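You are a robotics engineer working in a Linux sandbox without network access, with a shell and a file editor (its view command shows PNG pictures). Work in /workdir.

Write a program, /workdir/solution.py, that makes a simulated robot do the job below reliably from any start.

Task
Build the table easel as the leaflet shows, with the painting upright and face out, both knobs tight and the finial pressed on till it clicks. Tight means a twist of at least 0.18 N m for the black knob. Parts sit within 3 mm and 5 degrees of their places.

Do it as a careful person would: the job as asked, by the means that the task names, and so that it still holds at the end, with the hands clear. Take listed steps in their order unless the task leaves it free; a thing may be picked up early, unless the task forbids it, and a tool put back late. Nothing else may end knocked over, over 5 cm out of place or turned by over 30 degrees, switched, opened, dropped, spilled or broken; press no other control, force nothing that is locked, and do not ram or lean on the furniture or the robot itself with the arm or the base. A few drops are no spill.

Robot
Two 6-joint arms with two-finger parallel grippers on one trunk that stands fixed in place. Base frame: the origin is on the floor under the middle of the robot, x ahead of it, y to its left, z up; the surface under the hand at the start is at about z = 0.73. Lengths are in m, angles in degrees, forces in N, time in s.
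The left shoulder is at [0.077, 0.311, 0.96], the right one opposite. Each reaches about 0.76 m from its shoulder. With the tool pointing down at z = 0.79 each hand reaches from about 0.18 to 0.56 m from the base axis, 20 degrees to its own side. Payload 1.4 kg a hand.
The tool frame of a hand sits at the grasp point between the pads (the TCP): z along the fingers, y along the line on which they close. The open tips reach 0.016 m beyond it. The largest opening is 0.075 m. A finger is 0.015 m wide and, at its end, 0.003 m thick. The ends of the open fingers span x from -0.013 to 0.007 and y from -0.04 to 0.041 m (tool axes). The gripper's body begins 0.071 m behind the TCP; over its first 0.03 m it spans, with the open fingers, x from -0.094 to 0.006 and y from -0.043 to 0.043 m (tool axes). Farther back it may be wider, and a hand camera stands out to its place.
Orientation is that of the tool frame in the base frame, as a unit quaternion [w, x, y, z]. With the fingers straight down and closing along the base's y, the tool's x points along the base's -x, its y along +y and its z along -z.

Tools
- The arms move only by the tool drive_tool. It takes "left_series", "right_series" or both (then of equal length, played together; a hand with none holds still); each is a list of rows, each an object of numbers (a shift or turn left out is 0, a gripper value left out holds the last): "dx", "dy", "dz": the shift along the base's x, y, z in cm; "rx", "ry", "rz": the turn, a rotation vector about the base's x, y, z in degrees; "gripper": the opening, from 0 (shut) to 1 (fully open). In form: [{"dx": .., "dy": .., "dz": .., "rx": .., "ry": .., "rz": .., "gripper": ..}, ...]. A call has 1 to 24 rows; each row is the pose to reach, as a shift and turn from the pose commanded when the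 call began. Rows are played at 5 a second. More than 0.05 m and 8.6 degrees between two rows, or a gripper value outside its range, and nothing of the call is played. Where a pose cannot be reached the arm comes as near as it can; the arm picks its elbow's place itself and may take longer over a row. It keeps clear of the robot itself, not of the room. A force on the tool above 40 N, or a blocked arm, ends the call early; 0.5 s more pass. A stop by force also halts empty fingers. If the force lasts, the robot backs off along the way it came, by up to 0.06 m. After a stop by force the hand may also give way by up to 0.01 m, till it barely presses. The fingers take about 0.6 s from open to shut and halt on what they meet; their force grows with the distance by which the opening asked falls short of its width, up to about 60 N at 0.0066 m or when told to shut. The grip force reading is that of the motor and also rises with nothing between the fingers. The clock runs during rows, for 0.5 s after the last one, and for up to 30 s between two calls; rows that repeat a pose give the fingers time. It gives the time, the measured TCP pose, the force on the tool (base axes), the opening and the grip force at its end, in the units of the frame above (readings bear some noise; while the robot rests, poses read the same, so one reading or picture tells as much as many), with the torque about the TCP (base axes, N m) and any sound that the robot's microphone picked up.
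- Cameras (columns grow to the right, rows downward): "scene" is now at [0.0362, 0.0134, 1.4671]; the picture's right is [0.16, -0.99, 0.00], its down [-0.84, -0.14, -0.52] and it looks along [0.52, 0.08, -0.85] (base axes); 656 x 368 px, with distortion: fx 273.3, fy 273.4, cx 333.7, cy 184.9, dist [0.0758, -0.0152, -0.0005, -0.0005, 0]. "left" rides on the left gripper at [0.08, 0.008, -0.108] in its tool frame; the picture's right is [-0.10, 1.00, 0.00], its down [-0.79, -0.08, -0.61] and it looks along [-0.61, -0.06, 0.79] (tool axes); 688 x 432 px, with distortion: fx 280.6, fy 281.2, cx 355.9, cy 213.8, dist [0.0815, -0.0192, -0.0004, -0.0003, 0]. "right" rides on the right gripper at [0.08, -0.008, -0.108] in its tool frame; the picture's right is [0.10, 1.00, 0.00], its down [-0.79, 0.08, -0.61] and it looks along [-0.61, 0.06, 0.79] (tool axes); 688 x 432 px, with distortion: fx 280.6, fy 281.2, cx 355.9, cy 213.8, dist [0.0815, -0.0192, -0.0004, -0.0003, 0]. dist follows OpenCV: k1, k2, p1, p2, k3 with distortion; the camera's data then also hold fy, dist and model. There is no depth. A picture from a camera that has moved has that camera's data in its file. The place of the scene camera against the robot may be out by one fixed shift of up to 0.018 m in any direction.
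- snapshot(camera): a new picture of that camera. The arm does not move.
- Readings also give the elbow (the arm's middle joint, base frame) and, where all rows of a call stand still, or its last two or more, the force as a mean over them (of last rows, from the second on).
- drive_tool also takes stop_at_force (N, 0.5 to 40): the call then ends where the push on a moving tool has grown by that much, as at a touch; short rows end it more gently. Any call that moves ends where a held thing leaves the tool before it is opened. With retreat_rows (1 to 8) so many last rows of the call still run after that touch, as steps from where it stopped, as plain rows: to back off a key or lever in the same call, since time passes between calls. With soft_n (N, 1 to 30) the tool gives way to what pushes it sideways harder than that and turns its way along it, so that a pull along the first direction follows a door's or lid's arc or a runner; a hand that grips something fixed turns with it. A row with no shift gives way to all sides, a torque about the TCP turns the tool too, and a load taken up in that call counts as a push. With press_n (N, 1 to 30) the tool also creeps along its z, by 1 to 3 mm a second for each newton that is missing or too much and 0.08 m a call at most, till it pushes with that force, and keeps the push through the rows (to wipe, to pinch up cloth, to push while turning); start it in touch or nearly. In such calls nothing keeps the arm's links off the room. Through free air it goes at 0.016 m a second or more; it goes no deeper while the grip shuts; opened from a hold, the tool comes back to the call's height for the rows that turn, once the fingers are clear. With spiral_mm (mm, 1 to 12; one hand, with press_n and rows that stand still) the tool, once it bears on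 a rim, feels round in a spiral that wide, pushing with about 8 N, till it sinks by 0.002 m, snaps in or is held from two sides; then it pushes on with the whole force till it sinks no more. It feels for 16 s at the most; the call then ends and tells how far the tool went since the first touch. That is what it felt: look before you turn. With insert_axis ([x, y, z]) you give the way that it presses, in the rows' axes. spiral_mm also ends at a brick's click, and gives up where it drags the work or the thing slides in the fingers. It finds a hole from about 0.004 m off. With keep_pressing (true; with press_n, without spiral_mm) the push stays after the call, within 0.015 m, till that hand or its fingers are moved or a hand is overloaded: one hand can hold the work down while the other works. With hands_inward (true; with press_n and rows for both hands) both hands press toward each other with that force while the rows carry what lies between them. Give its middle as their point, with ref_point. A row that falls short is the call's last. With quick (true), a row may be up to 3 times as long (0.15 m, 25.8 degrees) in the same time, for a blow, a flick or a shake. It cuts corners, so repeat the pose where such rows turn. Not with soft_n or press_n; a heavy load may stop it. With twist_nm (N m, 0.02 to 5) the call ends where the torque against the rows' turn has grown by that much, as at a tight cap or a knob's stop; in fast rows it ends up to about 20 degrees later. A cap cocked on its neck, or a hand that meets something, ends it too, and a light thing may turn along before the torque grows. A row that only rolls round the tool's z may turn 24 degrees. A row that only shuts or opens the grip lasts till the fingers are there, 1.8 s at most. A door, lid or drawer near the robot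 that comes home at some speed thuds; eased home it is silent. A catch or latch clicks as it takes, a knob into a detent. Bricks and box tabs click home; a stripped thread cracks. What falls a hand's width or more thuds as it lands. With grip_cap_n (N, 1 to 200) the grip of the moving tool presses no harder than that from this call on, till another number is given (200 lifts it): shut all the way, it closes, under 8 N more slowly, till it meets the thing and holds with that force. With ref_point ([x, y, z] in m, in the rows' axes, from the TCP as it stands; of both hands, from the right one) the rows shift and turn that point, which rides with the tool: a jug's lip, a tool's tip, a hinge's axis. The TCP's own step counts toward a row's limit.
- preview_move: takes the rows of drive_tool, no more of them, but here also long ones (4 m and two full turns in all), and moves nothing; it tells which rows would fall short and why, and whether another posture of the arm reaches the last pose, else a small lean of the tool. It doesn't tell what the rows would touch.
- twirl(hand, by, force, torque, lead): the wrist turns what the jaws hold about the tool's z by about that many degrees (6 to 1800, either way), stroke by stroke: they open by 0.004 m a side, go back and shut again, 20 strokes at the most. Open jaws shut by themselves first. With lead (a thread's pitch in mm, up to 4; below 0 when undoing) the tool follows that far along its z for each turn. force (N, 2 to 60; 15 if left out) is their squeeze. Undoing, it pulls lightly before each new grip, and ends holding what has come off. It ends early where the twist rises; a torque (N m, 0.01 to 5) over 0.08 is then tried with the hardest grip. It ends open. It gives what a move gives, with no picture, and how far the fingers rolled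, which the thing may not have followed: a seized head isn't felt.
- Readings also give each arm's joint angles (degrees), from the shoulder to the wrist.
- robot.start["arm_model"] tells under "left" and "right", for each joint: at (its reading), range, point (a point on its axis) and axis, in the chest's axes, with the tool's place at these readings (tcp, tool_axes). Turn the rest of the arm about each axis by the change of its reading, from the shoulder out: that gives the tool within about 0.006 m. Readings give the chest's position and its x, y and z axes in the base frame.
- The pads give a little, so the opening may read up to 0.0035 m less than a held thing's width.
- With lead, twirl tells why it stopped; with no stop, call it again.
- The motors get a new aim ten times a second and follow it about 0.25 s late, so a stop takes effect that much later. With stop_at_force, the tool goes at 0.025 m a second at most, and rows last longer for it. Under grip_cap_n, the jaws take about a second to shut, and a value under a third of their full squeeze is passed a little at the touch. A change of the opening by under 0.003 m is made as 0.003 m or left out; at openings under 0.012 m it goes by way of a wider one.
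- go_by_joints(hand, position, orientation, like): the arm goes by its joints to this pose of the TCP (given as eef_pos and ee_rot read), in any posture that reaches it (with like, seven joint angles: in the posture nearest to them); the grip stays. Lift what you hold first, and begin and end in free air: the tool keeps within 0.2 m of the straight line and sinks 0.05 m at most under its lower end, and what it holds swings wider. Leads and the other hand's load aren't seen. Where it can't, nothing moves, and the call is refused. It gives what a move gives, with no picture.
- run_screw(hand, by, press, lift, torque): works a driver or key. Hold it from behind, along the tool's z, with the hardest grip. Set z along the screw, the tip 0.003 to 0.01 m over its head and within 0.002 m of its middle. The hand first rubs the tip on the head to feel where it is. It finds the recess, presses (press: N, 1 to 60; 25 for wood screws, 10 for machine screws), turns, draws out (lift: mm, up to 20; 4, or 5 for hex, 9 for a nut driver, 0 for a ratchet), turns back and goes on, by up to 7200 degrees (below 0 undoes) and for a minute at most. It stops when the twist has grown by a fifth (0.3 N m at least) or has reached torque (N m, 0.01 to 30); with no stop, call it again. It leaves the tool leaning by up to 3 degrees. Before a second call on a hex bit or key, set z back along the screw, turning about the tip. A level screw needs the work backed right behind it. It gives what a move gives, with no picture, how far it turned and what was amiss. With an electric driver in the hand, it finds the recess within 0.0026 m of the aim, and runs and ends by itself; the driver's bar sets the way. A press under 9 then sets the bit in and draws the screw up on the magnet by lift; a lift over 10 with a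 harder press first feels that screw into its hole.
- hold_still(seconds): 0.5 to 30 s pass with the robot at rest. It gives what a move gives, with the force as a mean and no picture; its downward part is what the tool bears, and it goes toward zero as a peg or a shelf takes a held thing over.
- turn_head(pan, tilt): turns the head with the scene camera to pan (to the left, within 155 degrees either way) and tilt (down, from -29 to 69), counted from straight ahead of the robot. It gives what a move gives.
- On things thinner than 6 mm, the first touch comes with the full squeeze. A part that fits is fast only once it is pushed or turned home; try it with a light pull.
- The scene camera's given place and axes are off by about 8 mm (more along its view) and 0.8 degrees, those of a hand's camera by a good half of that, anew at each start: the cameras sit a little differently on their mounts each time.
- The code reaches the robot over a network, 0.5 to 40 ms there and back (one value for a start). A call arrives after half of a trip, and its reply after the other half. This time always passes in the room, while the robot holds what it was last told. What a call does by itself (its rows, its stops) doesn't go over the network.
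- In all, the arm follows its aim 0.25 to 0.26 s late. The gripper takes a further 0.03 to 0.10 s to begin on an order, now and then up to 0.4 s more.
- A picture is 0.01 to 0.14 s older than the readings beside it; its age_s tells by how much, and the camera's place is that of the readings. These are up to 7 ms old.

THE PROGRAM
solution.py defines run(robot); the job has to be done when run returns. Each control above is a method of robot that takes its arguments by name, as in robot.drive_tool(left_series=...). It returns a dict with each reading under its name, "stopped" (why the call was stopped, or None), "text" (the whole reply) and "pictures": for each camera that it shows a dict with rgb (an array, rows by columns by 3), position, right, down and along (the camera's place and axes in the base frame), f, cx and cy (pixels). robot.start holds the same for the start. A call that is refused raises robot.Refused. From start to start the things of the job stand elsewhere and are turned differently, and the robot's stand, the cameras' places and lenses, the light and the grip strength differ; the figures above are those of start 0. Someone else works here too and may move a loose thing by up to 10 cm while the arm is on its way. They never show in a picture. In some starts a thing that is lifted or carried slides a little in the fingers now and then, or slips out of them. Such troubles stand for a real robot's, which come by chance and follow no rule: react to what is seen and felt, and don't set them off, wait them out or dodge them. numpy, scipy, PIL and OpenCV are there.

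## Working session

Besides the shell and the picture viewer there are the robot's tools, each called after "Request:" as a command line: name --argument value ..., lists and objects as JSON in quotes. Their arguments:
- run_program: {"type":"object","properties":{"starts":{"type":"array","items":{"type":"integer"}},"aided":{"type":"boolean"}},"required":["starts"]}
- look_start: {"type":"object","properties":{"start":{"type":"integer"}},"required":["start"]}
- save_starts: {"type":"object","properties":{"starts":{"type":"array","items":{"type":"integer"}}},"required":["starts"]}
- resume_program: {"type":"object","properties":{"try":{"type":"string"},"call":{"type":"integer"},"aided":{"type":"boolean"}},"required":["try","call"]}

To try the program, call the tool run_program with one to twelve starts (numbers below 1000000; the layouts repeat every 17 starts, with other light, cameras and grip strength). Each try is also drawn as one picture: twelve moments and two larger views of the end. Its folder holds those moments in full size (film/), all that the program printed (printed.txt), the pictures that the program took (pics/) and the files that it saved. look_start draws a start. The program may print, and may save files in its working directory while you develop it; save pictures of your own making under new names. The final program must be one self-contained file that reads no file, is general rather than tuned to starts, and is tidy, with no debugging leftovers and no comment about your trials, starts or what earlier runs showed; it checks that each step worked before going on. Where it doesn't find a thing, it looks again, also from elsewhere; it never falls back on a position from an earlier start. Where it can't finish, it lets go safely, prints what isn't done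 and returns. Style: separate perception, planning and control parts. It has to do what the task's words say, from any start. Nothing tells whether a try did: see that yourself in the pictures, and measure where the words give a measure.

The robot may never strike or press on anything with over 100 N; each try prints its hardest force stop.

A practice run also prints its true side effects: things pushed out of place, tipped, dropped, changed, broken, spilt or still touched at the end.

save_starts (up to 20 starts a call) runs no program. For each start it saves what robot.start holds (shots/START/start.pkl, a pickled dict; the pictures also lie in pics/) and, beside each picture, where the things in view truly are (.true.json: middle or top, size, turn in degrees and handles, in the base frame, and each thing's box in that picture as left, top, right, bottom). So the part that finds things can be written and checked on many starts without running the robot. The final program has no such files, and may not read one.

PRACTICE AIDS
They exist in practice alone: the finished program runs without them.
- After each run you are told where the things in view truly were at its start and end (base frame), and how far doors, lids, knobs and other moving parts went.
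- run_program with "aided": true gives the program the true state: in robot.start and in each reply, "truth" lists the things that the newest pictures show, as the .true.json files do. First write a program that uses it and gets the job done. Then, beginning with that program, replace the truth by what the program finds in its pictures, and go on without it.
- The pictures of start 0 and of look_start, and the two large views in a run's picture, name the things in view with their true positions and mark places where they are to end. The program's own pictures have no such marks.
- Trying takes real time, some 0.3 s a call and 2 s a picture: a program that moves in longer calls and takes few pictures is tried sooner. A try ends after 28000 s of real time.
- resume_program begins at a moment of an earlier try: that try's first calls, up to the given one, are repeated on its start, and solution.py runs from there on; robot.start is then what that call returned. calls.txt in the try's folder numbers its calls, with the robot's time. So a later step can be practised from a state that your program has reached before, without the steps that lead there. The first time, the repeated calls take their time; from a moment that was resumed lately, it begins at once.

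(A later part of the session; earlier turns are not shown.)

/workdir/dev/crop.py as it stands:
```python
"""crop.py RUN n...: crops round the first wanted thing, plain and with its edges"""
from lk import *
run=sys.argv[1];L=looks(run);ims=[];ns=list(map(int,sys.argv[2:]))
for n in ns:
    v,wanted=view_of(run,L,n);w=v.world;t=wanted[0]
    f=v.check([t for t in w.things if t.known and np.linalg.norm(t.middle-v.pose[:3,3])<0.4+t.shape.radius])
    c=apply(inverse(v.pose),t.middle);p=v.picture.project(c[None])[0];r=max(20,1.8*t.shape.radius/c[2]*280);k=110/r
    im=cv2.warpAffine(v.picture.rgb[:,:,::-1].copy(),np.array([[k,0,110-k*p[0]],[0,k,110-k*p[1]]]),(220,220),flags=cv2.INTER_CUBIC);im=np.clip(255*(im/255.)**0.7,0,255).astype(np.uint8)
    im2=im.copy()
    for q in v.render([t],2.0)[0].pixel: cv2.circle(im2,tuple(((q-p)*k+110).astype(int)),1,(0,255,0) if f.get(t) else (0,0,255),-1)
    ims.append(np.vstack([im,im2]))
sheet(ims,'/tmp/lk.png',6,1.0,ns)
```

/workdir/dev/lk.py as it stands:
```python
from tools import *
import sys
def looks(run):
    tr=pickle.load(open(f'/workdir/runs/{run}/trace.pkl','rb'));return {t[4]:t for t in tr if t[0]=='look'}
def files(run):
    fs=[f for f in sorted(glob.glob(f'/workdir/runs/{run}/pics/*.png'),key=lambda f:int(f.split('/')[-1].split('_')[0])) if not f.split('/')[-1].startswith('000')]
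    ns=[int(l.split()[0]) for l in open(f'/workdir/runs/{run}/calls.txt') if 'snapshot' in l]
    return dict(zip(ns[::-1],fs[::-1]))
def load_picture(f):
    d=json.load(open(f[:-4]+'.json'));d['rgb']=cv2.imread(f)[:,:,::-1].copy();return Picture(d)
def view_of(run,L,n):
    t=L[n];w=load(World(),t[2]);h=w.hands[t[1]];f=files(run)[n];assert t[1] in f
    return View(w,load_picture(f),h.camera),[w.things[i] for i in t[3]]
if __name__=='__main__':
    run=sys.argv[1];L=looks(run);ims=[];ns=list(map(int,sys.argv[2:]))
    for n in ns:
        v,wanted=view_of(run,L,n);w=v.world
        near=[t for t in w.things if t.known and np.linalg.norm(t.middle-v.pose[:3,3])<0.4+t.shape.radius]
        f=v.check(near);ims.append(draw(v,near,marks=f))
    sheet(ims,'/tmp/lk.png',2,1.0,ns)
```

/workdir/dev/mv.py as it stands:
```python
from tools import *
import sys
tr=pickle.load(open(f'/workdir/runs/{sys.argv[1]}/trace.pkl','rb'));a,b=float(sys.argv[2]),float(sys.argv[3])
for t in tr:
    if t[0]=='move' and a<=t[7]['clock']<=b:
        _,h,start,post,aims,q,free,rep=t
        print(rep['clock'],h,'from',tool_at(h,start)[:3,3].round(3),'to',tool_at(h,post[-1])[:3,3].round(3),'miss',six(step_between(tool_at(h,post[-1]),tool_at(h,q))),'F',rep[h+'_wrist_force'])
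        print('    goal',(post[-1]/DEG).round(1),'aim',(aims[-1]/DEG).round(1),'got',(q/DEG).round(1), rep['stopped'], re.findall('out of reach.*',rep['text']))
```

```bash
cd /workdir/dev; cat src/k_rig.py; cat src/l2_scouting.py
```

```text
# ======================================================================
# Control, part 1: moving the soft arms, and keeping the belief up to date
# ======================================================================

FRICTION = np.array([0.3, 0.3, 0.45, 0.75, 0.75, 0.78]) * DEG
FRICTION_PER_NM = np.array([0, 0.125, 0.11, 0.3, 0.8, 0]) * DEG
DROOP = np.array([-0.05, 0.2, -0.3, 0.1, 0, -0.1]) * DEG
ROWS_PER_CALL = 24
ROW_SHIFT, ROW_TURN = 0.047, 8.2 * DEG


def eased(rows):
    """Fractions of a way that takes that many rows at full speed, with a soft start and stop."""
    k = np.arange(max(2, math.ceil(rows + 2.1)))
    speed = np.minimum(np.minimum(k + 0.6, k[::-1] + 0.4), 2.5)
    return np.cumsum(speed) / speed.sum()


def rows_between(tools, shift_per_row, turn_per_row):
    """How many rows each step along a series of poses takes."""
    steps = inverse(tools[:-1]) @ tools[1:]
    return np.maximum(np.linalg.norm(steps[:, :3, 3], axis=1) / shift_per_row,
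                      Rotation.from_matrix(steps[:, :3, :3]).magnitude() / turn_per_row)


def directions(start, postures):
    """For each posture of a series, which way (-1 to 1) each joint is going."""
    way, ways = np.zeros(6), []
    for step in np.diff(np.r_[[start], postures], axis=0):
        way = np.clip(way + step / (0.15 * DEG), -1, 1)
        ways.append(way)
    return np.array(ways)


class Rig:
    """Sends the robot's calls. Each command leads its joint by the friction, which is learnt on the way."""

    def __init__(self, robot, world):
        self.robot, self.world = robot, world
        self.trim = {hand: np.zeros((2, 6)) for hand in world.hands.values()}
        self.clicks = 0
        self.take_in(robot.start)
        for name, hand in world.hands.items():
            hand.lens = Lens(robot.start["pictures"][name])
        self.aim = {hand: hand.q for hand in world.hands.values()}
        self.adrift = set()

    def take_in(self, reply):
        for name, hand in self.world.hands.items():
            q = joints_for(name, from_quaternion(reply[f"{name}_ee_rot"], reply[f"{name}_eef_pos"]))
            moved = np.zeros(6) if hand.q is None else q - hand.q
            self.world.arm_moved(hand, q, np.clip(hand.came_from + moved / (0.12 * DEG), -1, 1))
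            hand.opening = reply[f"{name}_grip_width"]
        self.reply = reply
        self.clicks += bool(re.search("heard.*(snap|click)", reply["text"]))

    def lead(self, hand, postures, ways):
        torques = gravity_torques(hand.name, postures, hand.load)
        sag = (torques - gravity_torques(hand.name, postures)) / STIFFNESS
        up, down = self.trim[hand]
        return ways * (FRICTION + FRICTION_PER_NM * np.abs(torques) + (up - down) / 2) + DROOP + (up + down) / 2 - sag

    def send(self, hand, aims, opening=None, **options):
        """Plays a series of joint commands, in as many rows and calls as it takes."""
        aims = np.r_[[self.aim[hand]], np.clip(aims, JOINT_LOW + 0.1 * DEG, JOINT_HIGH - 0.1 * DEG)]
        counts = rows_between(tool_at(hand.name, aims), ROW_SHIFT, ROW_TURN).astype(int) + 1
        aims = np.concatenate([np.linspace(a, b, n + 1)[1:] for a, b, n in zip(aims, aims[1:], counts)])
        for part in np.array_split(aims, math.ceil(len(aims) / ROWS_PER_CALL)):
            start, tools = tool_at(hand.name, self.aim[hand]), tool_at(hand.name, part)
            turns = Rotation.from_matrix(tools[:, :3, :3] @ start[:3, :3].T).as_rotvec(degrees=True)
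            rows = [dict(zip(("dx", "dy", "dz", "rx", "ry", "rz"), row))
                    for row in np.c_[(tools[:, :3, 3] - start[:3, 3]) * 100, turns].tolist()]
            if opening is not None:
                rows[0]["gripper"] = float(np.clip(opening / FULL_OPENING, 0, 1))
            self.aim[hand] = part[-1]
            self.play(hand, rows, **options)

    def play(self, hand, rows, **options):
        try:
            self.take_in(self.robot.drive_tool(**{f"{hand.name}_series": rows}, **options))
            stop, short = self.reply["stopped"], re.search("out of reach.*", self.reply["text"])
        except self.robot.Refused as refusal:
            stop, short = str(refusal), None
        if stop or short:  # DEV
            note("  STOP", hand.name, stop, short and short[0][40:], hand.q / DEG, self.aim[hand] / DEG)  # DEV
        for arm in self.aim:
            if stop or (short and arm is hand):
                self.resync(arm)
        held = self.world.held_by(hand)
        if held and "left the tool" in (stop or ""):
            raise Slipped(held)
        if stop or (short and len(rows) > 1):
            raise Stopped(f"the {hand.name} arm was stopped: {stop or short[0]}")

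    def follow(self, hand, postures, push=None, free=True, **options):
        """Goes through the postures; `push` is a force and a torque (tool axes) to bear on something meanwhile."""
        if not np.all(np.isfinite(postures)):
            raise Setback(f"the {hand.name} arm cannot reach that far")
        if hand in self.adrift:
            self.resync(hand)
        play, start = hand.local[3], hand.q
        ways = directions(start + hand.came_from * play, postures)
        came_from = np.where(np.abs(ways) > 0.9, ways, hand.came_from)
        postures = postures - came_from * play
        postures, ways = np.r_[[start], postures, postures[-1:]], np.r_[0.7 * ways[1:2], ways, ways[-1:]]
        aims = postures + self.lead(hand, postures, ways)
        if push is not None:
            aims += np.outer(np.minimum(np.arange(len(aims)) / 3, 1), jacobian(hand.name, postures[-1]).T @ push / STIFFNESS)
        try:
            self.send(hand, aims, **options)
            if free and rows_between(tool_at(hand.name, np.array([postures[-1], hand.q])), 14 * MM, 3.5 * DEG)[0] > 1:
                self.resync(hand)
                raise Stopped(f"the {hand.name} arm did not get where it was sent")
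        except Stopped:
            TRACE.append(("move", hand.name, start, postures, aims, hand.q, free, self.reply))  # DEV
            if free:
                passed = np.linalg.norm((postures - hand.q) * JOINT_REACH, axis=1).argmin()
                self.follow(hand, postures[passed::-1][:5], free=False)
            raise
        moved = (np.abs(hand.q - start) > 0.25 * DEG) & (np.abs(ways[-1]) > 0.9)
        hand.came_from = np.where(moved, ways[-1], hand.came_from)
        miss = postures[-1] - hand.q
        TRACE.append(("move", hand.name, start, postures, aims, hand.q, free, self.reply))  # DEV
        if free:
            lesson = 0.35 * np.clip(miss, -0.7 * DEG, 0.7 * DEG) * np.array([ways[-1] > 0.9, ways[-1] < -0.9])
            self.trim[hand] = np.clip(self.trim[hand] + lesson, -0.8 * DEG, 0.8 * DEG)

    def travel(self, hand, path):
        """Goes straight from posture to posture."""
        postures = []
        for a, b in zip(np.r_[[hand.q], path], path):
            fine = np.linspace(a, b, 21)
            needed = np.maximum(rows_between(tool_at(hand.name, fine), 0.04, 7 * DEG), np.abs(b - a).max() / (180 * DEG))
            rows = np.r_[0, np.cumsum(needed)]
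            postures += [a + t * (b - a) for t in np.interp(eased(rows[-1]) * rows[-1], rows, np.linspace(0, 1, 21))]
        self.follow(hand, np.array(postures))

    def line(self, hand, goal, speed=0.05, via=(), **options):
        """Takes the tool straight to a pose, maybe by way of others."""
        corners, tools = [hand.pose, *via, goal], []
        for a, b, rows in zip(corners, corners[1:], rows_between(np.array(corners), speed / 5, 4 * DEG)):
            tools += [blend(a, b, t) for t in eased(rows)]
        self.follow(hand, hand.joints_to_reach(np.array(tools)), **options)

    def resync(self, hand):
        """Makes the present pose the commanded one, which is not known after a call that ended early."""
        T = tool_at(hand.name, hand.q)
        x, y, z, w = Rotation.from_matrix(T[:3, :3]).as_quat()
        self.aim[hand] = hand.q
        try:
            self.take_in(self.robot.go_by_joints(hand=hand.name, position=T[:3, 3].tolist(), orientation=[w, x, y, z],
                                                 like=list(self.reply[f"{hand.name}_joint angles"])))
            self.adrift.discard(hand)
        except self.robot.Refused:
            note("  NO RESYNC", __import__("sys").exc_info()[1])  # DEV
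            self.adrift.add(hand)

    def grip(self, hand, opening):
        self.send(hand, [self.aim[hand]], opening)

    def picture(self, name):
        return Picture(self.robot.snapshot(camera=name)["pictures"][name])

    def turn_head(self, pan, tilt):
        self.take_in(self.robot.turn_head(pan=pan, tilt=tilt))
# ======================================================================
# Control, part 3: looking round for things
# ======================================================================

HEAD_POSES = ((0, 58), (18, 52), (-18, 52), (0, 66))


def points_around(places, radius):
    """A grid of points just over the table, within a radius of any of the places."""
    step = min(radius / 3, 0.035)
    grid = np.stack(np.meshgrid(*(np.arange(low, high, step) for low, high in WORK_AREA.T), TABLE_Z + 0.02), -1).reshape(-1, 3)
    near = np.linalg.norm(grid[:, None, :2] - np.array(places)[:, :2], axis=2).min(1) < radius
    return grid[near & (grid[:, 0] > 0.2) & (grid[:, 0] < 0.7)]


def unknown(things):
    return [thing for thing in things if not thing.known]


class Scouting:
    def __init__(self, handling):
        self.handling, self.world, self.rig, self.planner = handling, handling.world, handling.rig, handling.planner
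        self.finder, self.head_pose, self.surveyed = Finder(self.world), None, False
        self.head_poses, self.blank = collections.deque(HEAD_POSES), (self.world.values(), self.world.cov.copy())
        self.flat = [thing for thing in self.world.things if thing.kind.lies_flat]

    def head_view(self, head_pose):
        turned, self.head_pose = head_pose != self.head_pose, head_pose
        if turned:
            self.rig.turn_head(*head_pose)
        picture = self.rig.picture("scene")
        if turned:
            self.world.put(self.world.head, picture.stated_pose, spread((10, 10, 13), 0.6))
        return View(self.world, picture, self.world.head)

    def find_flat_things(self):
        """Finds the base, the tray and the board with the head's camera."""
        for head_pose in self.head_poses:
            view = self.head_view(head_pose)
            self.finder.find_flat_things(view)
            if not unknown(self.flat):
                return
        raise Setback(f"the {unknown(self.flat)[0].kind.name} was not found")

    def look_over(self, points, most):
        """Takes pictures of some points with each free hand, as long as they add enough. Forgets loose parts that are gone."""
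        merits = collections.defaultdict(list)
        for hand in self.world.hands.values():
            for _ in range(most if len(points) and not self.world.held_by(hand) else 0):
                posture, gain = self.planner.best_overview(hand, points, self.finder.shots)
                note("  overview", hand.name, "%.3f" % (gain / len(points)))  # DEV
                if gain < 0.04 * len(points):
                    break
                self.handling.go(hand, posture)
                view, found = self.handling.observe(hand)
                self.finder.keep(view, found)
                for thing in found:
                    merits[thing].append(found[thing])
            self.handling.park(hand)
        for thing in merits:
            if len(merits[thing]) >= 2 and not (any(merits[thing]) or thing.parent or thing.kind.lies_flat):
                self.world.forget(thing)

    def find_parts(self, needed, points):
        """Looks for some parts at these points first, then where they seem to be, then everywhere."""
        everywhere, sought = points_around([self.world.origin.pose[:3, 3]], 1.0), needed
        for count in range(7):
            self.look_over(points, 3 if count else 5)
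            if count == 4:
                sought = self.finder.start_over()
            places = self.finder.find_parts(sought, 0.56 if count else 0.62, 0.02 * min(count, 2))
            if not unknown(needed):
                return
            points = points_around(places, 0.04) if places and count != 2 else everywhere
        self.head_poses.rotate(-1)
        raise Setback(f"the {unknown(needed)[0].kind.name} was not found")

    def park_hands(self):
        for hand in self.world.hands.values():
            self.handling.park(hand)

    def survey(self):
        """Finds all the things of the job, and maps whatever else stands about."""
        self.world.restore(self.blank[0])
        self.world.cov, self.world.clutter, self.head_pose = self.blank[1].copy(), Clutter(Clutter.limits()), None
        self.park_hands()
        self.find_flat_things()
        self.world.clutter = Clutter.seen_in(self.finder.shots, self.world.things).raised()
        self.find_parts(unknown(self.world.things), points_around([self.world.one(name).middle for name in ("tray", "board")], 0.25))
        self.world.clutter = Clutter.seen_in(self.finder.shots, self.world.things)
        self.finder.shots, self.surveyed = [], True
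        checkpoint(self.rig, "surveyed")  # DEV

    def find_again(self, parts):
        """Finds the flat things and some parts that were forgotten. Meanwhile the hands keep well over the table."""
        clutter, self.world.clutter = self.world.clutter, self.world.clutter.raised()
        try:
            self.find_flat_things()
            if parts:
                self.find_parts(parts, points_around([thing.last_middle for thing in parts], 0.11))
            clutter = Clutter.seen_in(self.finder.shots, self.world.things, clutter)
        finally:
            self.world.clutter, self.finder.shots = clutter, []

    def check_base(self):
        """Looks with the head's camera whether the base still stands where it is believed."""
        view, base = self.head_view(self.head_pose or HEAD_POSES[0]), self.world.one("base")
        TRACE.append(("head", dump(self.world), self.rig.robot.count))  # DEV
        note("  head #%d" % self.rig.robot.count, view.amounts([base])[base].round(), view.merits_at(base, [np.eye(4)], base.surprises))  # DEV
        if not base.holder and view.amounts([base])[base] > 10 and view.merits_at(base, [np.eye(4)], base.surprises)[0] < 0.5:
            raise Missing(base)

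    def catch_up(self, kind):
        """Makes sure that the easel and the parts of one kind are known. Other parts can wait, for they may lie under one of these."""
        lost = [thing for thing in unknown(self.world.all(kind.name)) if not (thing.place or kind.lies_flat)]
        if not self.surveyed:
            self.survey()
        elif lost or unknown(self.flat):
            self.park_hands()
            self.find_again(lost)
        else:
            self.check_base()
```

```bash
cd /workdir/runs; awk '$1>=970 && $1<1042' 041_start97/log.txt | grep -v -E "outlook" | cut -c1-190; cd ../dev; python mv.py 041_start97 990 999 | cut -c1-170; cd ../runs; echo; awk '/STEP left knob/{f=1} /CHECKPOINT .* threaded/{f=0} f' 041_start99/log.txt | grep -v -E "outlook|look " | cut -c1-130 | head -75
```

```text
 970.0   look left #515 4 bad: [] [('holder', 0.69, '[0.2 1.1 -0.6|0.0 -0.0 0.1]')]
 970.0   look right #516 5 bad: [] [('holder', 0.89, '[-0.4 0.3 -0.2|0.1 0.0 0.6]')]
 970.0   placed [-0.3 1.6 -0.0|-0.3 0.1 0.7] [-0.18  0.48 -0.53]
 970.0 CHECKPOINT 516 holder
 970.0 STEP rail
 970.0   head #517 3.0 [0.]
 970.0  route rail 4.5 left other hand [-37.   0.   7.] [-0.  0. -1.] [-0. -1. -0.] [0.433, 0.203, 1.114]
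 982.8   look left #522 2 bad: [] [('rail', 0.96, '[1.0 0.1 -0.3|-0.0 -0.0 -0.2]')]
 984.6   look left #524 2 bad: [] [('rail', 0.95, '[-1.2 0.3 0.3|0.0 0.0 0.2]')]
 988.2   reach [0.2 0.2 -3.4|-0.1 -0.2 0.1]
 991.9   reach [-0.1 1.2 -2.7|-0.3 -0.3 0.1]
 995.2   STOP left stopped in row 6 (left hand): the force on the tool passed its limit at 40 N (the readings are from after the stop); the commanded pose is now the measured one None [-25.5
 998.3 SETBACK the left arm was stopped: stopped in row 6 (left hand): the force on the tool passed its limit at 40 N (the readings are from after the stop); the commanded pose is now the me
 998.3 STEP rail
 998.3   head #534 18.0 [0.88]
 998.3  route rail 5.0 left other hand [-43.  -0.   7.] [ 0.  0. -1.] [-0.  1. -0.] [0.478, -0.101, 1.128]
1006.4   look left #537 2 bad: [] [('rail', 0.95, '[0.8 -0.3 -0.8|-0.1 0.0 -0.2]')]
1008.5   look left #539 2 bad: [] [('rail', 0.94, '[0.1 0.7 0.4|0.3 0.0 -0.1]')]
1011.9   reach [0.3 -0.4 2.0|0.1 -0.1 0.2]
1015.5   reach [0.3 -0.3 -0.9|-0.0 -0.1 0.1]
1016.4   grip 0.0311 0.032 54.0
1018.6   look left #546 2 bad: [] [('rail', 0.86, '[0.2 0.1 0.1|0.0 -0.1 0.1]')]
1018.6  route rail 3.2 left other hand [-44.   0.   8.] [ 0. -0. -1.] [ 0.  1. -0.] [0.479, -0.102, 1.129]
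1026.4   look left #549 1 bad: [] [('rail', 0.79, '[0.2 0.1 -0.1|0.1 -0.1 0.1]')]
1032.0   look right #552 1 bad: [] [('rail', 0.91, '[-0.0 -0.4 0.1|-0.0 -0.0 0.0]')]
1033.8   look right #554 1 bad: [] [('rail', 0.91, '[0.2 0.5 -0.3|-0.1 0.0 0.1]')]
1037.3   reach [0.1 -1.4 0.2|0.1 -0.0 -0.0]
1038.2   grip 0.0311 0.032 54.0
1041.7   look right #560 1 bad: [] [('rail', 0.94, '[-0.1 0.0 0.0|-0.0 -0.0 0.0]')]
1041.7  route rail 0.1 right goal [-5. -0.  2.] [ 0.71 -0.    0.71] [-0. -1. -0.] [0.43, -0.041, 0.968]
1041.7 CHECKPOINT 560 holding rail
990.0 left from [0.47 0.46 0.75] to [0.47 0.46 0.77] miss [1.5 -1.5 0.6|0.5 0.1 0.1] F [0.6, -0.3, -4.9]
    goal [-25.9  54.9  72.6  53.6  91.   65. ] aim [-26.1  53.   71.8  54.2  90.   64.9] got [-25.8  54.8  73.1  52.9  90.7  65.1] None []
991.9 left from [0.48 0.46 0.77] to [0.47 0.46 0.75] miss [0.6 1.3 -3.7|-0.3 -0.3 0.2] F [2.5, 0.9, 6.9]
    goal [-25.8  57.3  73.5  50.5  91.2  65.1] aim [-26.   59.   73.9  49.8  92.2  64.8] got [-25.7  56.7  73.5  51.1  91.6  65. ] None []
993.6 left from [0.47 0.46 0.75] to [0.47 0.46 0.77] miss [1.4 2.0 3.1|-0.4 0.0 0.1] F [0.1, -0.6, -4.1]
    goal [-25.7  55.   72.7  53.5  91.   65. ] aim [-25.8  53.1  71.7  54.3  90.1  64.9] got [-25.6  55.1  73.3  53.2  91.2  65. ] None []
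996.6 left from [0.47 0.46 0.77] to [0.48 0.46 0.75] miss [1.7 3.3 -5.5|-0.6 0.0 0.1] F [0.2, 0.5, 1.0]
    goal [-25.7  57.5  73.2  50.5  91.   65.1] aim [-25.7  59.4  72.6  49.6  90.3  64.9] got [-25.5  56.6  73.6  51.6  91.3  65.1] None []
998.3 left from [0.47 0.46 0.75] to [0.47 0.46 0.77] miss [-0.6 -1.9 -0.8|0.1 0.0 0.1] F [0.5, 0.0, -4.9]
    goal [-25.5  55.   73.3  53.2  91.2  65.1] aim [-25.4  53.1  72.   54.1  90.7  64.7] got [-25.5  55.3  72.5  53.6  91.1  65. ] None []

1101.6 STEP left knob
1101.6   head #620 23.0 [0.89]
1106.0   examine knob 9.3
1106.0   leads knob [2.]
1114.3   examine knob 6.1
1114.3   leads knob [2.]
1114.3  route knob 3.4 right goal [-6.  6. 18.] [ 0.43 -0.43 -0.79] [ 0.71  0.71 -0.  ] [0.469, 0.039, 0.984]
1128.6   reach [0.0 0.3 0.3|-0.1 0.0 0.1]
1129.5   grip 0.0265 0.028 57.2
1131.7  route knob 1.9 right goal [-5.  5. 18.] [ 0.43 -0.43 -0.8 ] [ 0.71  0.71 -0.  ] [0.469, 0.039, 0.984]
1131.7 CHECKPOINT 636 holding left knob
1140.9   move to 20.0: height 18.3 off [[2.9, -0.3, 0.0]] rot [ 0.4 -0.3 -0.1] sd 4.12 F [13.2, 5.4, 6.4] base [404.  86.] 178
1140.9   seen height 16.8 off [[5.2, -2.6, 0.1]] rot [ 4.4 -0.8  0.8] sd 2.79 F [13.2, 5.4, 6.4] base [404.  86.] 178
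1144.6   seen height 18.4 off [[4.9, -1.6, 0.0]] rot [ 4.1 -1.1  1. ] sd 0.59 F [13.8, 5.9, 4.9] base [404.  86.] 178
1146.8   move to 14.0: height 13.5 off [[0.5, 1.3, -0.0]] rot [ 0.3 -0.5 -0.3] sd 0.89 F [12.9, 4.9, 3.5] base [404.  86.] 178
1148.8   move to 4.0: height 7.9 off [[-0.3, 1.1, -0.0]] rot [-0.1 -0.1 -0.2] sd 0.92 F [12.4, 4.1, 4.8] base [404.  86.] 178
1148.8   seen height 9.7 off [[-1.9, 2.5, -0.0]] rot [-4.2  0.4 -1. ] sd 0.57 F [12.4, 4.1, 4.8] base [404.  86.] 178
1155.5   seen height 10.0 off [[-2.1, 1.2, -0.0]] rot [-4.4  0.7 -1.2] sd 0.46 F [12.5, 2.9, 5.5] base [405.  86.] 178
1157.7   move to 20.0: height 19.7 off [[-0.3, 1.3, -0.0]] rot [ 0.  -0.1 -0.2] sd 0.85 F [-12.3, -5.5, -6.9] base [405.  86.] 178
1159.4   move to 14.0: height 13.9 off [[1.0, -0.1, 0.0]] rot [-0.1 -0.1 -0. ] sd 0.88 F [12.2, 4.7, 3.9] base [405.  86.] 178
1161.4   move to 4.0: height 9.7 off [[2.2, -1.4, 0.0]] rot [-0.3  0.1 -0.2] sd 0.90 F [12.5, 3.7, 6.3] base [405.  86.] 178
1161.4   seen height 9.8 off [[3.2, -1.3, 0.0]] rot [-0.5  0.4 -0.1] sd 0.58 F [12.5, 3.7, 6.3] base [405.  86.] 179
1168.2   seen height 10.1 off [[2.8, -1.4, 0.0]] rot [-0.   0.7  0.2] sd 0.41 F [12.3, 4.0, 5.7] base [405.  86.] 179
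1170.3   move to 20.0: height 20.5 off [[1.8, -0.0, 0.0]] rot [-0.1 -0.2  0. ] sd 0.72 F [-14.5, -4.8, -6.6] base [405.  86.] 179
1172.1   move to 14.0: height 12.9 off [[-0.4, 1.7, -0.0]] rot [ 0.3 -0.1 -0.2] sd 0.76 F [14.6, 6.2, 5.7] base [405.  86.] 179
1173.8   move to 4.0: height 9.9 off [[2.4, -0.9, 0.0]] rot [-0.1  0.2  0.1] sd 0.82 F [9.2, 4.0, 3.6] base [405.  86.] 179
1173.8   seen height 9.9 off [[3.1, -1.9, 0.0]] rot [-0.3 -0.   0.4] sd 0.40 F [9.2, 4.0, 3.6] base [405.  86.] 178
1176.2   move to 20.0: height 20.0 off [[-0.7, 0.5, -0.0]] rot [0.1 0.  0. ] sd 0.71 F [-13.7, -4.6, -7.1] base [405.  86.] 178
1178.0   move to 14.0: height 13.6 off [[0.6, -1.0, 0.0]] rot [ 0.1 -0.1 -0. ] sd 0.77 F [14.4, 5.3, 5.6] base [405.  86.] 178
1179.9   move to 4.0: height 10.3 off [[0.7, -0.4, 0.0]] rot [-0.4  0.5  0. ] sd 0.82 F [13.0, 3.7, 6.5] base [405.  86.] 178
1179.9   seen height 9.7 off [[2.2, -1.6, 0.0]] rot [-0.7  0.3  0.2] sd 0.39 F [13.0, 3.7, 6.5] base [405.  86.] 178
1182.2   move to 20.0: height 20.3 off [[-0.6, 0.4, -0.0]] rot [-0. -0. -0.] sd 0.72 F [-14.2, -4.9, -6.8] base [405.  86.] 178
1184.0   move to 14.0: height 12.7 off [[1.9, 0.2, 0.0]] rot [ 0.2 -0.3 -0.1] sd 0.78 F [10.8, 4.5, 2.5] base [405.  86.] 178
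1185.7   move to 4.0: height 10.1 off [[1.4, -0.1, 0.0]] rot [-0.3  0.3  0. ] sd 0.82 F [13.1, 5.0, 5.1] base [405.  86.] 178
1185.7   seen height 9.8 off [[2.8, -0.1, 0.0]] rot [-0.3  0.3 -0.1] sd 0.38 F [13.1, 5.0, 5.1] base [405.  86.] 179
1188.0   move to 20.0: height 20.7 off [[-0.2, 0.4, -0.0]] rot [ 0.   0.1 -0.2] sd 0.71 F [-10.0, -3.8, -3.8] base [405.  86.] 179
1189.7   move to 14.0: height 13.2 off [[1.4, 1.5, 0.0]] rot [ 0.4 -0.5 -0.2] sd 0.74 F [9.8, 4.0, 1.7] base [405.  86.] 179
1191.5   move to 4.0: height 10.2 off [[1.4, -0.5, 0.0]] rot [-0.2  0.3 -0. ] sd 0.81 F [12.6, 3.8, 5.9] base [405.  86.] 179
1191.5   seen height 9.8 off [[2.9, -0.0, 0.0]] rot [-0.1  0.2  0.1] sd 0.38 F [12.6, 3.8, 5.9] base [406.  86.] 179
1193.7   move to 20.0: height 21.1 off [[-1.0, 1.0, -0.0]] rot [-0.   0.2 -0.2] sd 0.70 F [-14.6, -5.1, -7.1] base [406.  86.] 179
1195.5 SETBACK the left knob does not take the thread
1195.5 STEP left knob
1195.5   head #680 19.0 [0.84]
1195.5  route knob 3.1 right goal [-1.  8. 18.] [ 0.08 -0.59 -0.81] [0.99 0.13 0.01] [0.471, 0.04, 0.984]
1195.5 CHECKPOINT 680 holding left knob
1199.1   move to 20.0: height 21.0 off [[-0.5, -0.8, 0.0]] rot [-0.1  0.4  0. ] sd 0.99 F [13.9, 7.0, 5.8] base [406.  86.] 179
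1199.1   seen height 17.9 off [[2.4, -3.5, 0.0]] rot [ 0.  -0.3  0.9] sd 2.50 F [13.9, 7.0, 5.8] base [406.  86.] 179
1204.5   seen height 16.7 off [[2.6, -5.2, 0.1]] rot [ 0.7 -0.5  1.8] sd 2.20 F [14.8, 5.8, 5.7] base [406.  86.] 179
1210.2   seen height 17.0 off [[2.8, -3.6, 0.0]] rot [-0.1 -0.8  1.6] sd 0.52 F [14.6, 5.9, 6.0] base [406.  86.] 179
1212.5   move to 14.0: height 14.3 off [[-1.2, -0.1, -0.0]] rot [-0.1  0.1  0.1] sd 0.75 F [12.1, 5.9, 5.5] base [406.  86.] 179
1214.4   move to 4.0: height 7.0 off [[-0.1, 0.2, -0.0]] rot [-0.2  0.  -0.1] sd 0.82 F [13.3, 5.0, 5.8] base [406.  86.] 179
1214.4   seen height 8.7 off [[-2.2, 2.2, -0.0]] rot [-0.8  0.3 -2.3] sd 2.83 F [13.3, 5.0, 5.8] base [406.  86.] 179
1219.1   seen height 9.1 off [[-3.4, 2.4, -0.0]] rot [-0.8  0.5 -2.5] sd 0.55 F [12.8, 3.8, 5.6] base [406.  86.] 179
1221.6   move to 20.0: height 20.7 off [[-0.6, 1.8, -0.0]] rot [ 0.1  0.1 -0.2] sd 0.86 F [-14.2, -6.9, -7.2] base [406.  86.] 179
1223.3   move to 14.0: height 15.3 off [[1.0, 0.0, 0.0]] rot [-0.   0.  -0.2] sd 0.90 F [14.6, 5.9, 5.8] base [406.  86.] 179
1225.3   move to 4.0: height 9.9 off [[1.3, -0.5, 0.0]] rot [-0.2  0.2  0. ] sd 0.92 F [14.0, 5.0, 6.7] base [406.  86.] 179
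1225.3   seen height 9.1 off [[4.0, -1.0, 0.0]] rot [-0.1  0.1 -0.6] sd 0.64 F [14.0, 5.0, 6.7] base [406.  86.] 179
1229.2   seen height 9.1 off [[3.8, -1.1, 0.0]] rot [-0.2  0.2 -0.6] sd 0.45 F [12.7, 5.0, 6.1] base [406.  86.] 179
1231.3   move to 20.0: height 21.5 off [[-3.5, 0.6, -0.0]] rot [-0.1  0.3 -0.4] sd 0.80 F [-13.0, -4.9, -5.8] base [406.  86.] 179
1233.1   move to 14.0: height 14.2 off [[-0.9, 0.3, -0.0]] rot [-0.   0.1 -0.2] sd 0.84 F [11.0, 4.4, 3.6] base [406.  86.] 179
1235.0   move to 4.0: height 10.2 off [[0.4, -1.4, 0.0]] rot [-0.3  0.5 -0. ] sd 0.87 F [12.7, 4.7, 6.4] base [406.  86.] 179
1235.0   seen height 9.1 off [[2.8, -2.3, 0.0]] rot [-0.5  0.2  0.1] sd 0.43 F [12.7, 4.7, 6.4] base [407.  86.] 179
1237.4   move to 20.0: height 22.1 off [[-1.6, 1.3, -0.0]] rot [-0.2  0.2 -0.1] sd 0.78 F [-14.0, -4.8, -6.9] base [407.  86.] 179
1239.1   move to 14.0: height 14.0 off [[-1.5, 0.4, -0.0]] rot [ 0.  -0.1 -0.1] sd 0.81 F [14.6, 5.1, 5.5] base [407.  86.] 179
1241.1   move to 4.0: height 10.4 off [[0.6, -0.6, 0.0]] rot [-0.3  0.3  0. ] sd 0.86 F [12.9, 5.1, 6.7] base [407.  86.] 179
1241.1   seen height 9.1 off [[3.0, -1.8, 0.0]] rot [-0.1  0.2 -0. ] sd 0.41 F [12.9, 5.1, 6.7] base [407.  86.] 179
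1243.3   move to 20.0: height 21.2 off [[-0.5, 0.4, -0.0]] rot [-0.   0.2 -0.4] sd 0.74 F [-13.0, -3.7, -6.7] base [407.  86.] 179
1245.1   move to 14.0: height 14.1 off [[0.6, 0.2, 0.0]] rot [ 0.  -0.  -0.2] sd 0.79 F [8.9, 3.8, 1.5] base [407.  86.] 179
1247.0   move to 4.0: height 10.4 off [[1.0, -1.6, 0.0]] rot [-0.4  0.4  0.2] sd 0.83 F [13.1, 4.6, 7.1] base [407.  86.] 179
1247.0   seen height 9.0 off [[2.8, -2.9, 0.0]] rot [-0.3  0.2  0.3] sd 0.41 F [13.1, 4.6, 7.1] base [407.  86.] 179
1249.3   move to 20.0: height 21.8 off [[-0.8, 0.5, -0.0]] rot [-0.1  0.4  0.2] sd 0.74 F [-13.3, -6.4, -5.8] base [407.  86.] 179
1251.0   move to 14.0: height 14.5 off [[0.5, 0.7, 0.0]] rot [ 0.2 -0.2  0. ] sd 0.79 F [8.4, 2.3, 2.1] base [407.  86.] 179
1253.0   move to 4.0: height 10.3 off [[1.6, -1.8, 0.0]] rot [-0.4  0.5 -0. ] sd 0.85 F [13.4, 4.8, 7.3] base [407.  86.] 179
1253.0   seen height 9.0 off [[3.6, -2.5, 0.0]] rot [-0.2  0.3 -0.2] sd 0.40 F [13.4, 4.8, 7.3] base [407.  86.] 179
1255.2   move to 20.0: height 20.8 off [[-1.0, 0.6, -0.0]] rot [-0.   0.  -0.2] sd 0.76 F [-13.5, -4.9, -6.6] base [407.  86.] 179
```

```bash
cd /workdir/runs; awk '$1>=1125 && $1<1169' 041_start99/log.txt | grep -E "look " | cut -c1-175; awk '$1>=1256 && $1<1420' 041_start99/log.txt | grep -v -E "outlook|look " | cut -c1-130 | head -42; cd ../dev; python crop.py 041_start99 $(awk '$1>=1131 && $1<1169' ../runs/041_start99/log.txt | grep -o "look [a-z]* #[0-9]*" | sed 's/.*#//' | head -12)
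```

```text
1131.7   look right #636 4 bad: ['knob'] [('knob', 0.81, '[0.1 -0.1 -0.1|-0.3 -0.4 0.0]')]
1140.9   look right #640 10 bad: [] [('knob', 0.89, '[0.1 0.3 -0.6|3.7 0.2 0.3]'), ('upright', 0.87, '[-5.3 1.2 1.0|-0.3 0.7 -0.5]')]
1140.9   outlook 2.79 -> 0.68
1144.6   look left #642 7 bad: [] [('knob', 0.85, '[0.0 0.4 0.2|0.0 -0.3 0.2]'), ('upright', 0.8, '[-0.4 -0.2 -0.2|0.2 0.1 -0.0]')]
1144.6   outlook 0.59 -> 0.51
1148.8   look right #645 10 bad: [] [('knob', 0.87, '[-0.6 -0.8 0.5|-4.5 -0.2 -0.3]'), ('upright', 0.9, '[2.3 -1.1 -0.9|0.0 -0.3 0.5]')]
1148.8   look left #646 7 bad: [] [('knob', 0.93, '[-0.1 0.3 0.3|0.6 0.4 0.2]'), ('upright', 0.71, '[0.0 -0.0 0.0|0.1 -0.0 0.1]')]
1148.8   outlook 0.57 -> 0.50
1155.5   look left #649 10 bad: [] [('knob', 0.84, '[0.2 0.8 0.1|-0.1 0.1 -0.3]'), ('upright', 0.76, '[0.1 0.9 0.4|0.0 -0.0 0.0]')]
1161.4   look right #653 10 bad: [] [('knob', 0.8, '[-0.1 -0.2 0.1|-0.3 0.2 0.1]'), ('upright', 0.85, '[-0.7 -0.5 -0.1|-0.0 -0.1 0.1]')]
1161.4   look left #654 10 bad: [] [('knob', 0.88, '[0.2 0.1 0.1|0.1 0.1 0.1]'), ('upright', 0.74, '[0.1 0.2 0.2|-0.0 -0.0 -0.0]')]
1161.4   outlook 0.58 -> 0.44
1168.2   look left #657 8 bad: [] [('knob', 0.92, '[-0.0 0.3 0.4|0.6 0.2 0.1]'), ('upright', 0.6, '[-0.1 0.0 0.4|0.0 0.0 -0.1]')]
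1257.0 SETBACK the left knob does not take the thread
1257.0 STEP left knob
1257.0   head #724 19.0 [0.85]
1257.0  route knob 5.8 right goal [-1.  8. 18.] [ 0.11 -0.58 -0.81] [0.98 0.18 0.  ] [0.472, 0.04, 0.984]
1257.0 CHECKPOINT 724 holding left knob
1261.6   move to 20.0: height 22.6 off [[0.8, -2.2, 0.0]] rot [-0.3  0.4  0. ] sd 1.05 F [13.9, 5.8, 5.1] base [407.  86.] 179
1261.6   seen height 21.4 off [[0.4, -4.4, 0.0]] rot [-0.5  0.6  0.1] sd 2.91 F [13.9, 5.8, 5.1] base [407.  86.] 179
1267.5   seen height 20.8 off [[-1.0, -3.9, -0.0]] rot [ 2.2 -0.1  0.2] sd 2.13 F [12.3, 6.1, 5.4] base [407.  86.] 179
1272.4   seen height 21.1 off [[-1.0, -4.5, -0.0]] rot [ 0.8 -0.   0.3] sd 0.49 F [12.7, 6.3, 5.2] base [407.  86.] 179
1274.5   move to 14.0: height 14.6 off [[1.3, -2.0, 0.0]] rot [-0.1  0.2  0.2] sd 0.75 F [12.8, 6.7, 5.0] base [407.  86.] 179
1276.5   move to 4.0: height 7.2 off [[0.5, -0.7, 0.0]] rot [-0.1  0.2  0.1] sd 0.79 F [11.6, 4.7, 4.6] base [407.  86.] 179
1276.5   seen height 8.3 off [[0.4, -1.0, 0.0]] rot [-1.8  0.5  0.2] sd 2.28 F [11.6, 4.7, 4.6] base [406.  86.] 179
1282.5   seen height 8.2 off [[-1.0, -0.2, -0.0]] rot [-1.7  0.5  0.4] sd 0.58 F [12.6, 5.9, 5.9] base [406.  86.] 179
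1288.1   stroke -104 [0.6 0.9 0.7|0.2 -0.0 0.2] T 0.18 0.0264
1288.1   seen height 6.0 off [[0.2, -0.9, -0.0]] rot [   0.3    0.9 -104.2] sd 0.83 F [-7.6, -9.5, -3.6] base [406.  86.] 179
1294.7   seen height 5.9 off [[0.9, -0.7, 0.0]] rot [   3.3   -3.4 -104.4] sd 3.14 F [-7.3, -10.0, -4.8] base [406.  86.] 179
1300.5   seen height 6.0 off [[0.7, -0.6, 0.0]] rot [   3.3   -3.1 -104.5] sd 0.55 F [-7.8, -10.3, -4.5] base [406.  86.] 179
1306.0   seen height 6.0 off [[0.7, -0.3, 0.0]] rot [   3.1   -3.2 -103.8] sd 0.45 F [-8.5, -9.2, -5.0] base [406.  86.] 179
1312.3 SETBACK the right arm did not get where it was sent
1312.3 STEP left knob
1312.3   head #752 26.0 [0.89]
1312.3 CHECKPOINT 752 threaded
1312.3 spins [-352.5 -457.5] left tilt 45.00000000000001 [ 6.83  1.83 10.83]
1321.3   seen height 6.7 off [[1.1, 1.0, 0.0]] rot [-0.1  0.2  0. ] sd 1.15 F [-6.0, 6.0, -5.5] base [406.  86.] 179
1326.8   stroke 52 [0.5 4.6 -0.5|0.3 -0.0 -0.1] T -0.09 0.039
1326.8   seen height 6.7 off [[1.0, 1.0, 0.0]] rot [-0.3  0.5 -0. ] sd 0.44 F [-7.3, 11.5, -4.8] base [406.  86.] 179
1331.6   stroke -52 [0.5 2.7 -0.9|0.3 -0.2 -0.0] T 0.16 0.0265
1334.5   stroke -52 [-0.7 2.0 -0.9|0.3 -0.2 0.4] T 0.13 0.0265
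1339.1   stroke 104 [1.6 2.0 0.4|0.3 -0.0 -0.1] T -0.11 0.0395
1344.0   stroke -52 [1.0 2.5 0.9|0.1 0.1 0.3] T 0.18 0.0267
1347.0   stroke -52 [-0.8 1.5 1.1|0.3 -0.2 0.5] T 0.13 0.0267
1351.5   stroke 104 [0.6 2.8 -0.1|0.1 -0.1 -0.1] T -0.08 0.0397
1356.5   stroke -52 [0.8 1.7 0.1|0.2 -0.0 0.0] T 0.15 0.0267
1359.4   stroke -52 [-0.5 1.5 0.2|0.2 -0.1 0.4] T 0.13 0.0268
1363.8   stroke 104 [0.6 2.2 -0.1|-0.1 -0.0 -0.1] T -0.07 0.0397
1363.8   seen height 5.9 off [[1.2, 0.9, 0.0]] rot [-0.3  0.7 -0.1] sd 0.47 F [-8.2, 12.8, -5.1] base [405.  86.] 178
1368.9   stroke -52 [0.2 1.9 -0.4|0.0 0.1 0.0] T 0.12 0.0266
1371.9   stroke -52 [-0.9 0.3 -0.2|0.3 -0.2 0.3] T 0.17 0.0266
1376.2   stroke 104 [1.3 3.1 -0.3|0.2 0.2 -0.2] T -0.10 0.0396
1380.3   stroke -52 [0.5 1.4 -0.3|0.2 -0.1 -0.0] T 0.14 0.0267
1383.3   stroke -52 [-0.0 1.3 -0.2|0.2 -0.3 0.3] T 0.13 0.0267
1387.6   stroke 104 [1.0 3.8 -1.5|0.1 0.0 -0.1] T -0.08 0.0397
```

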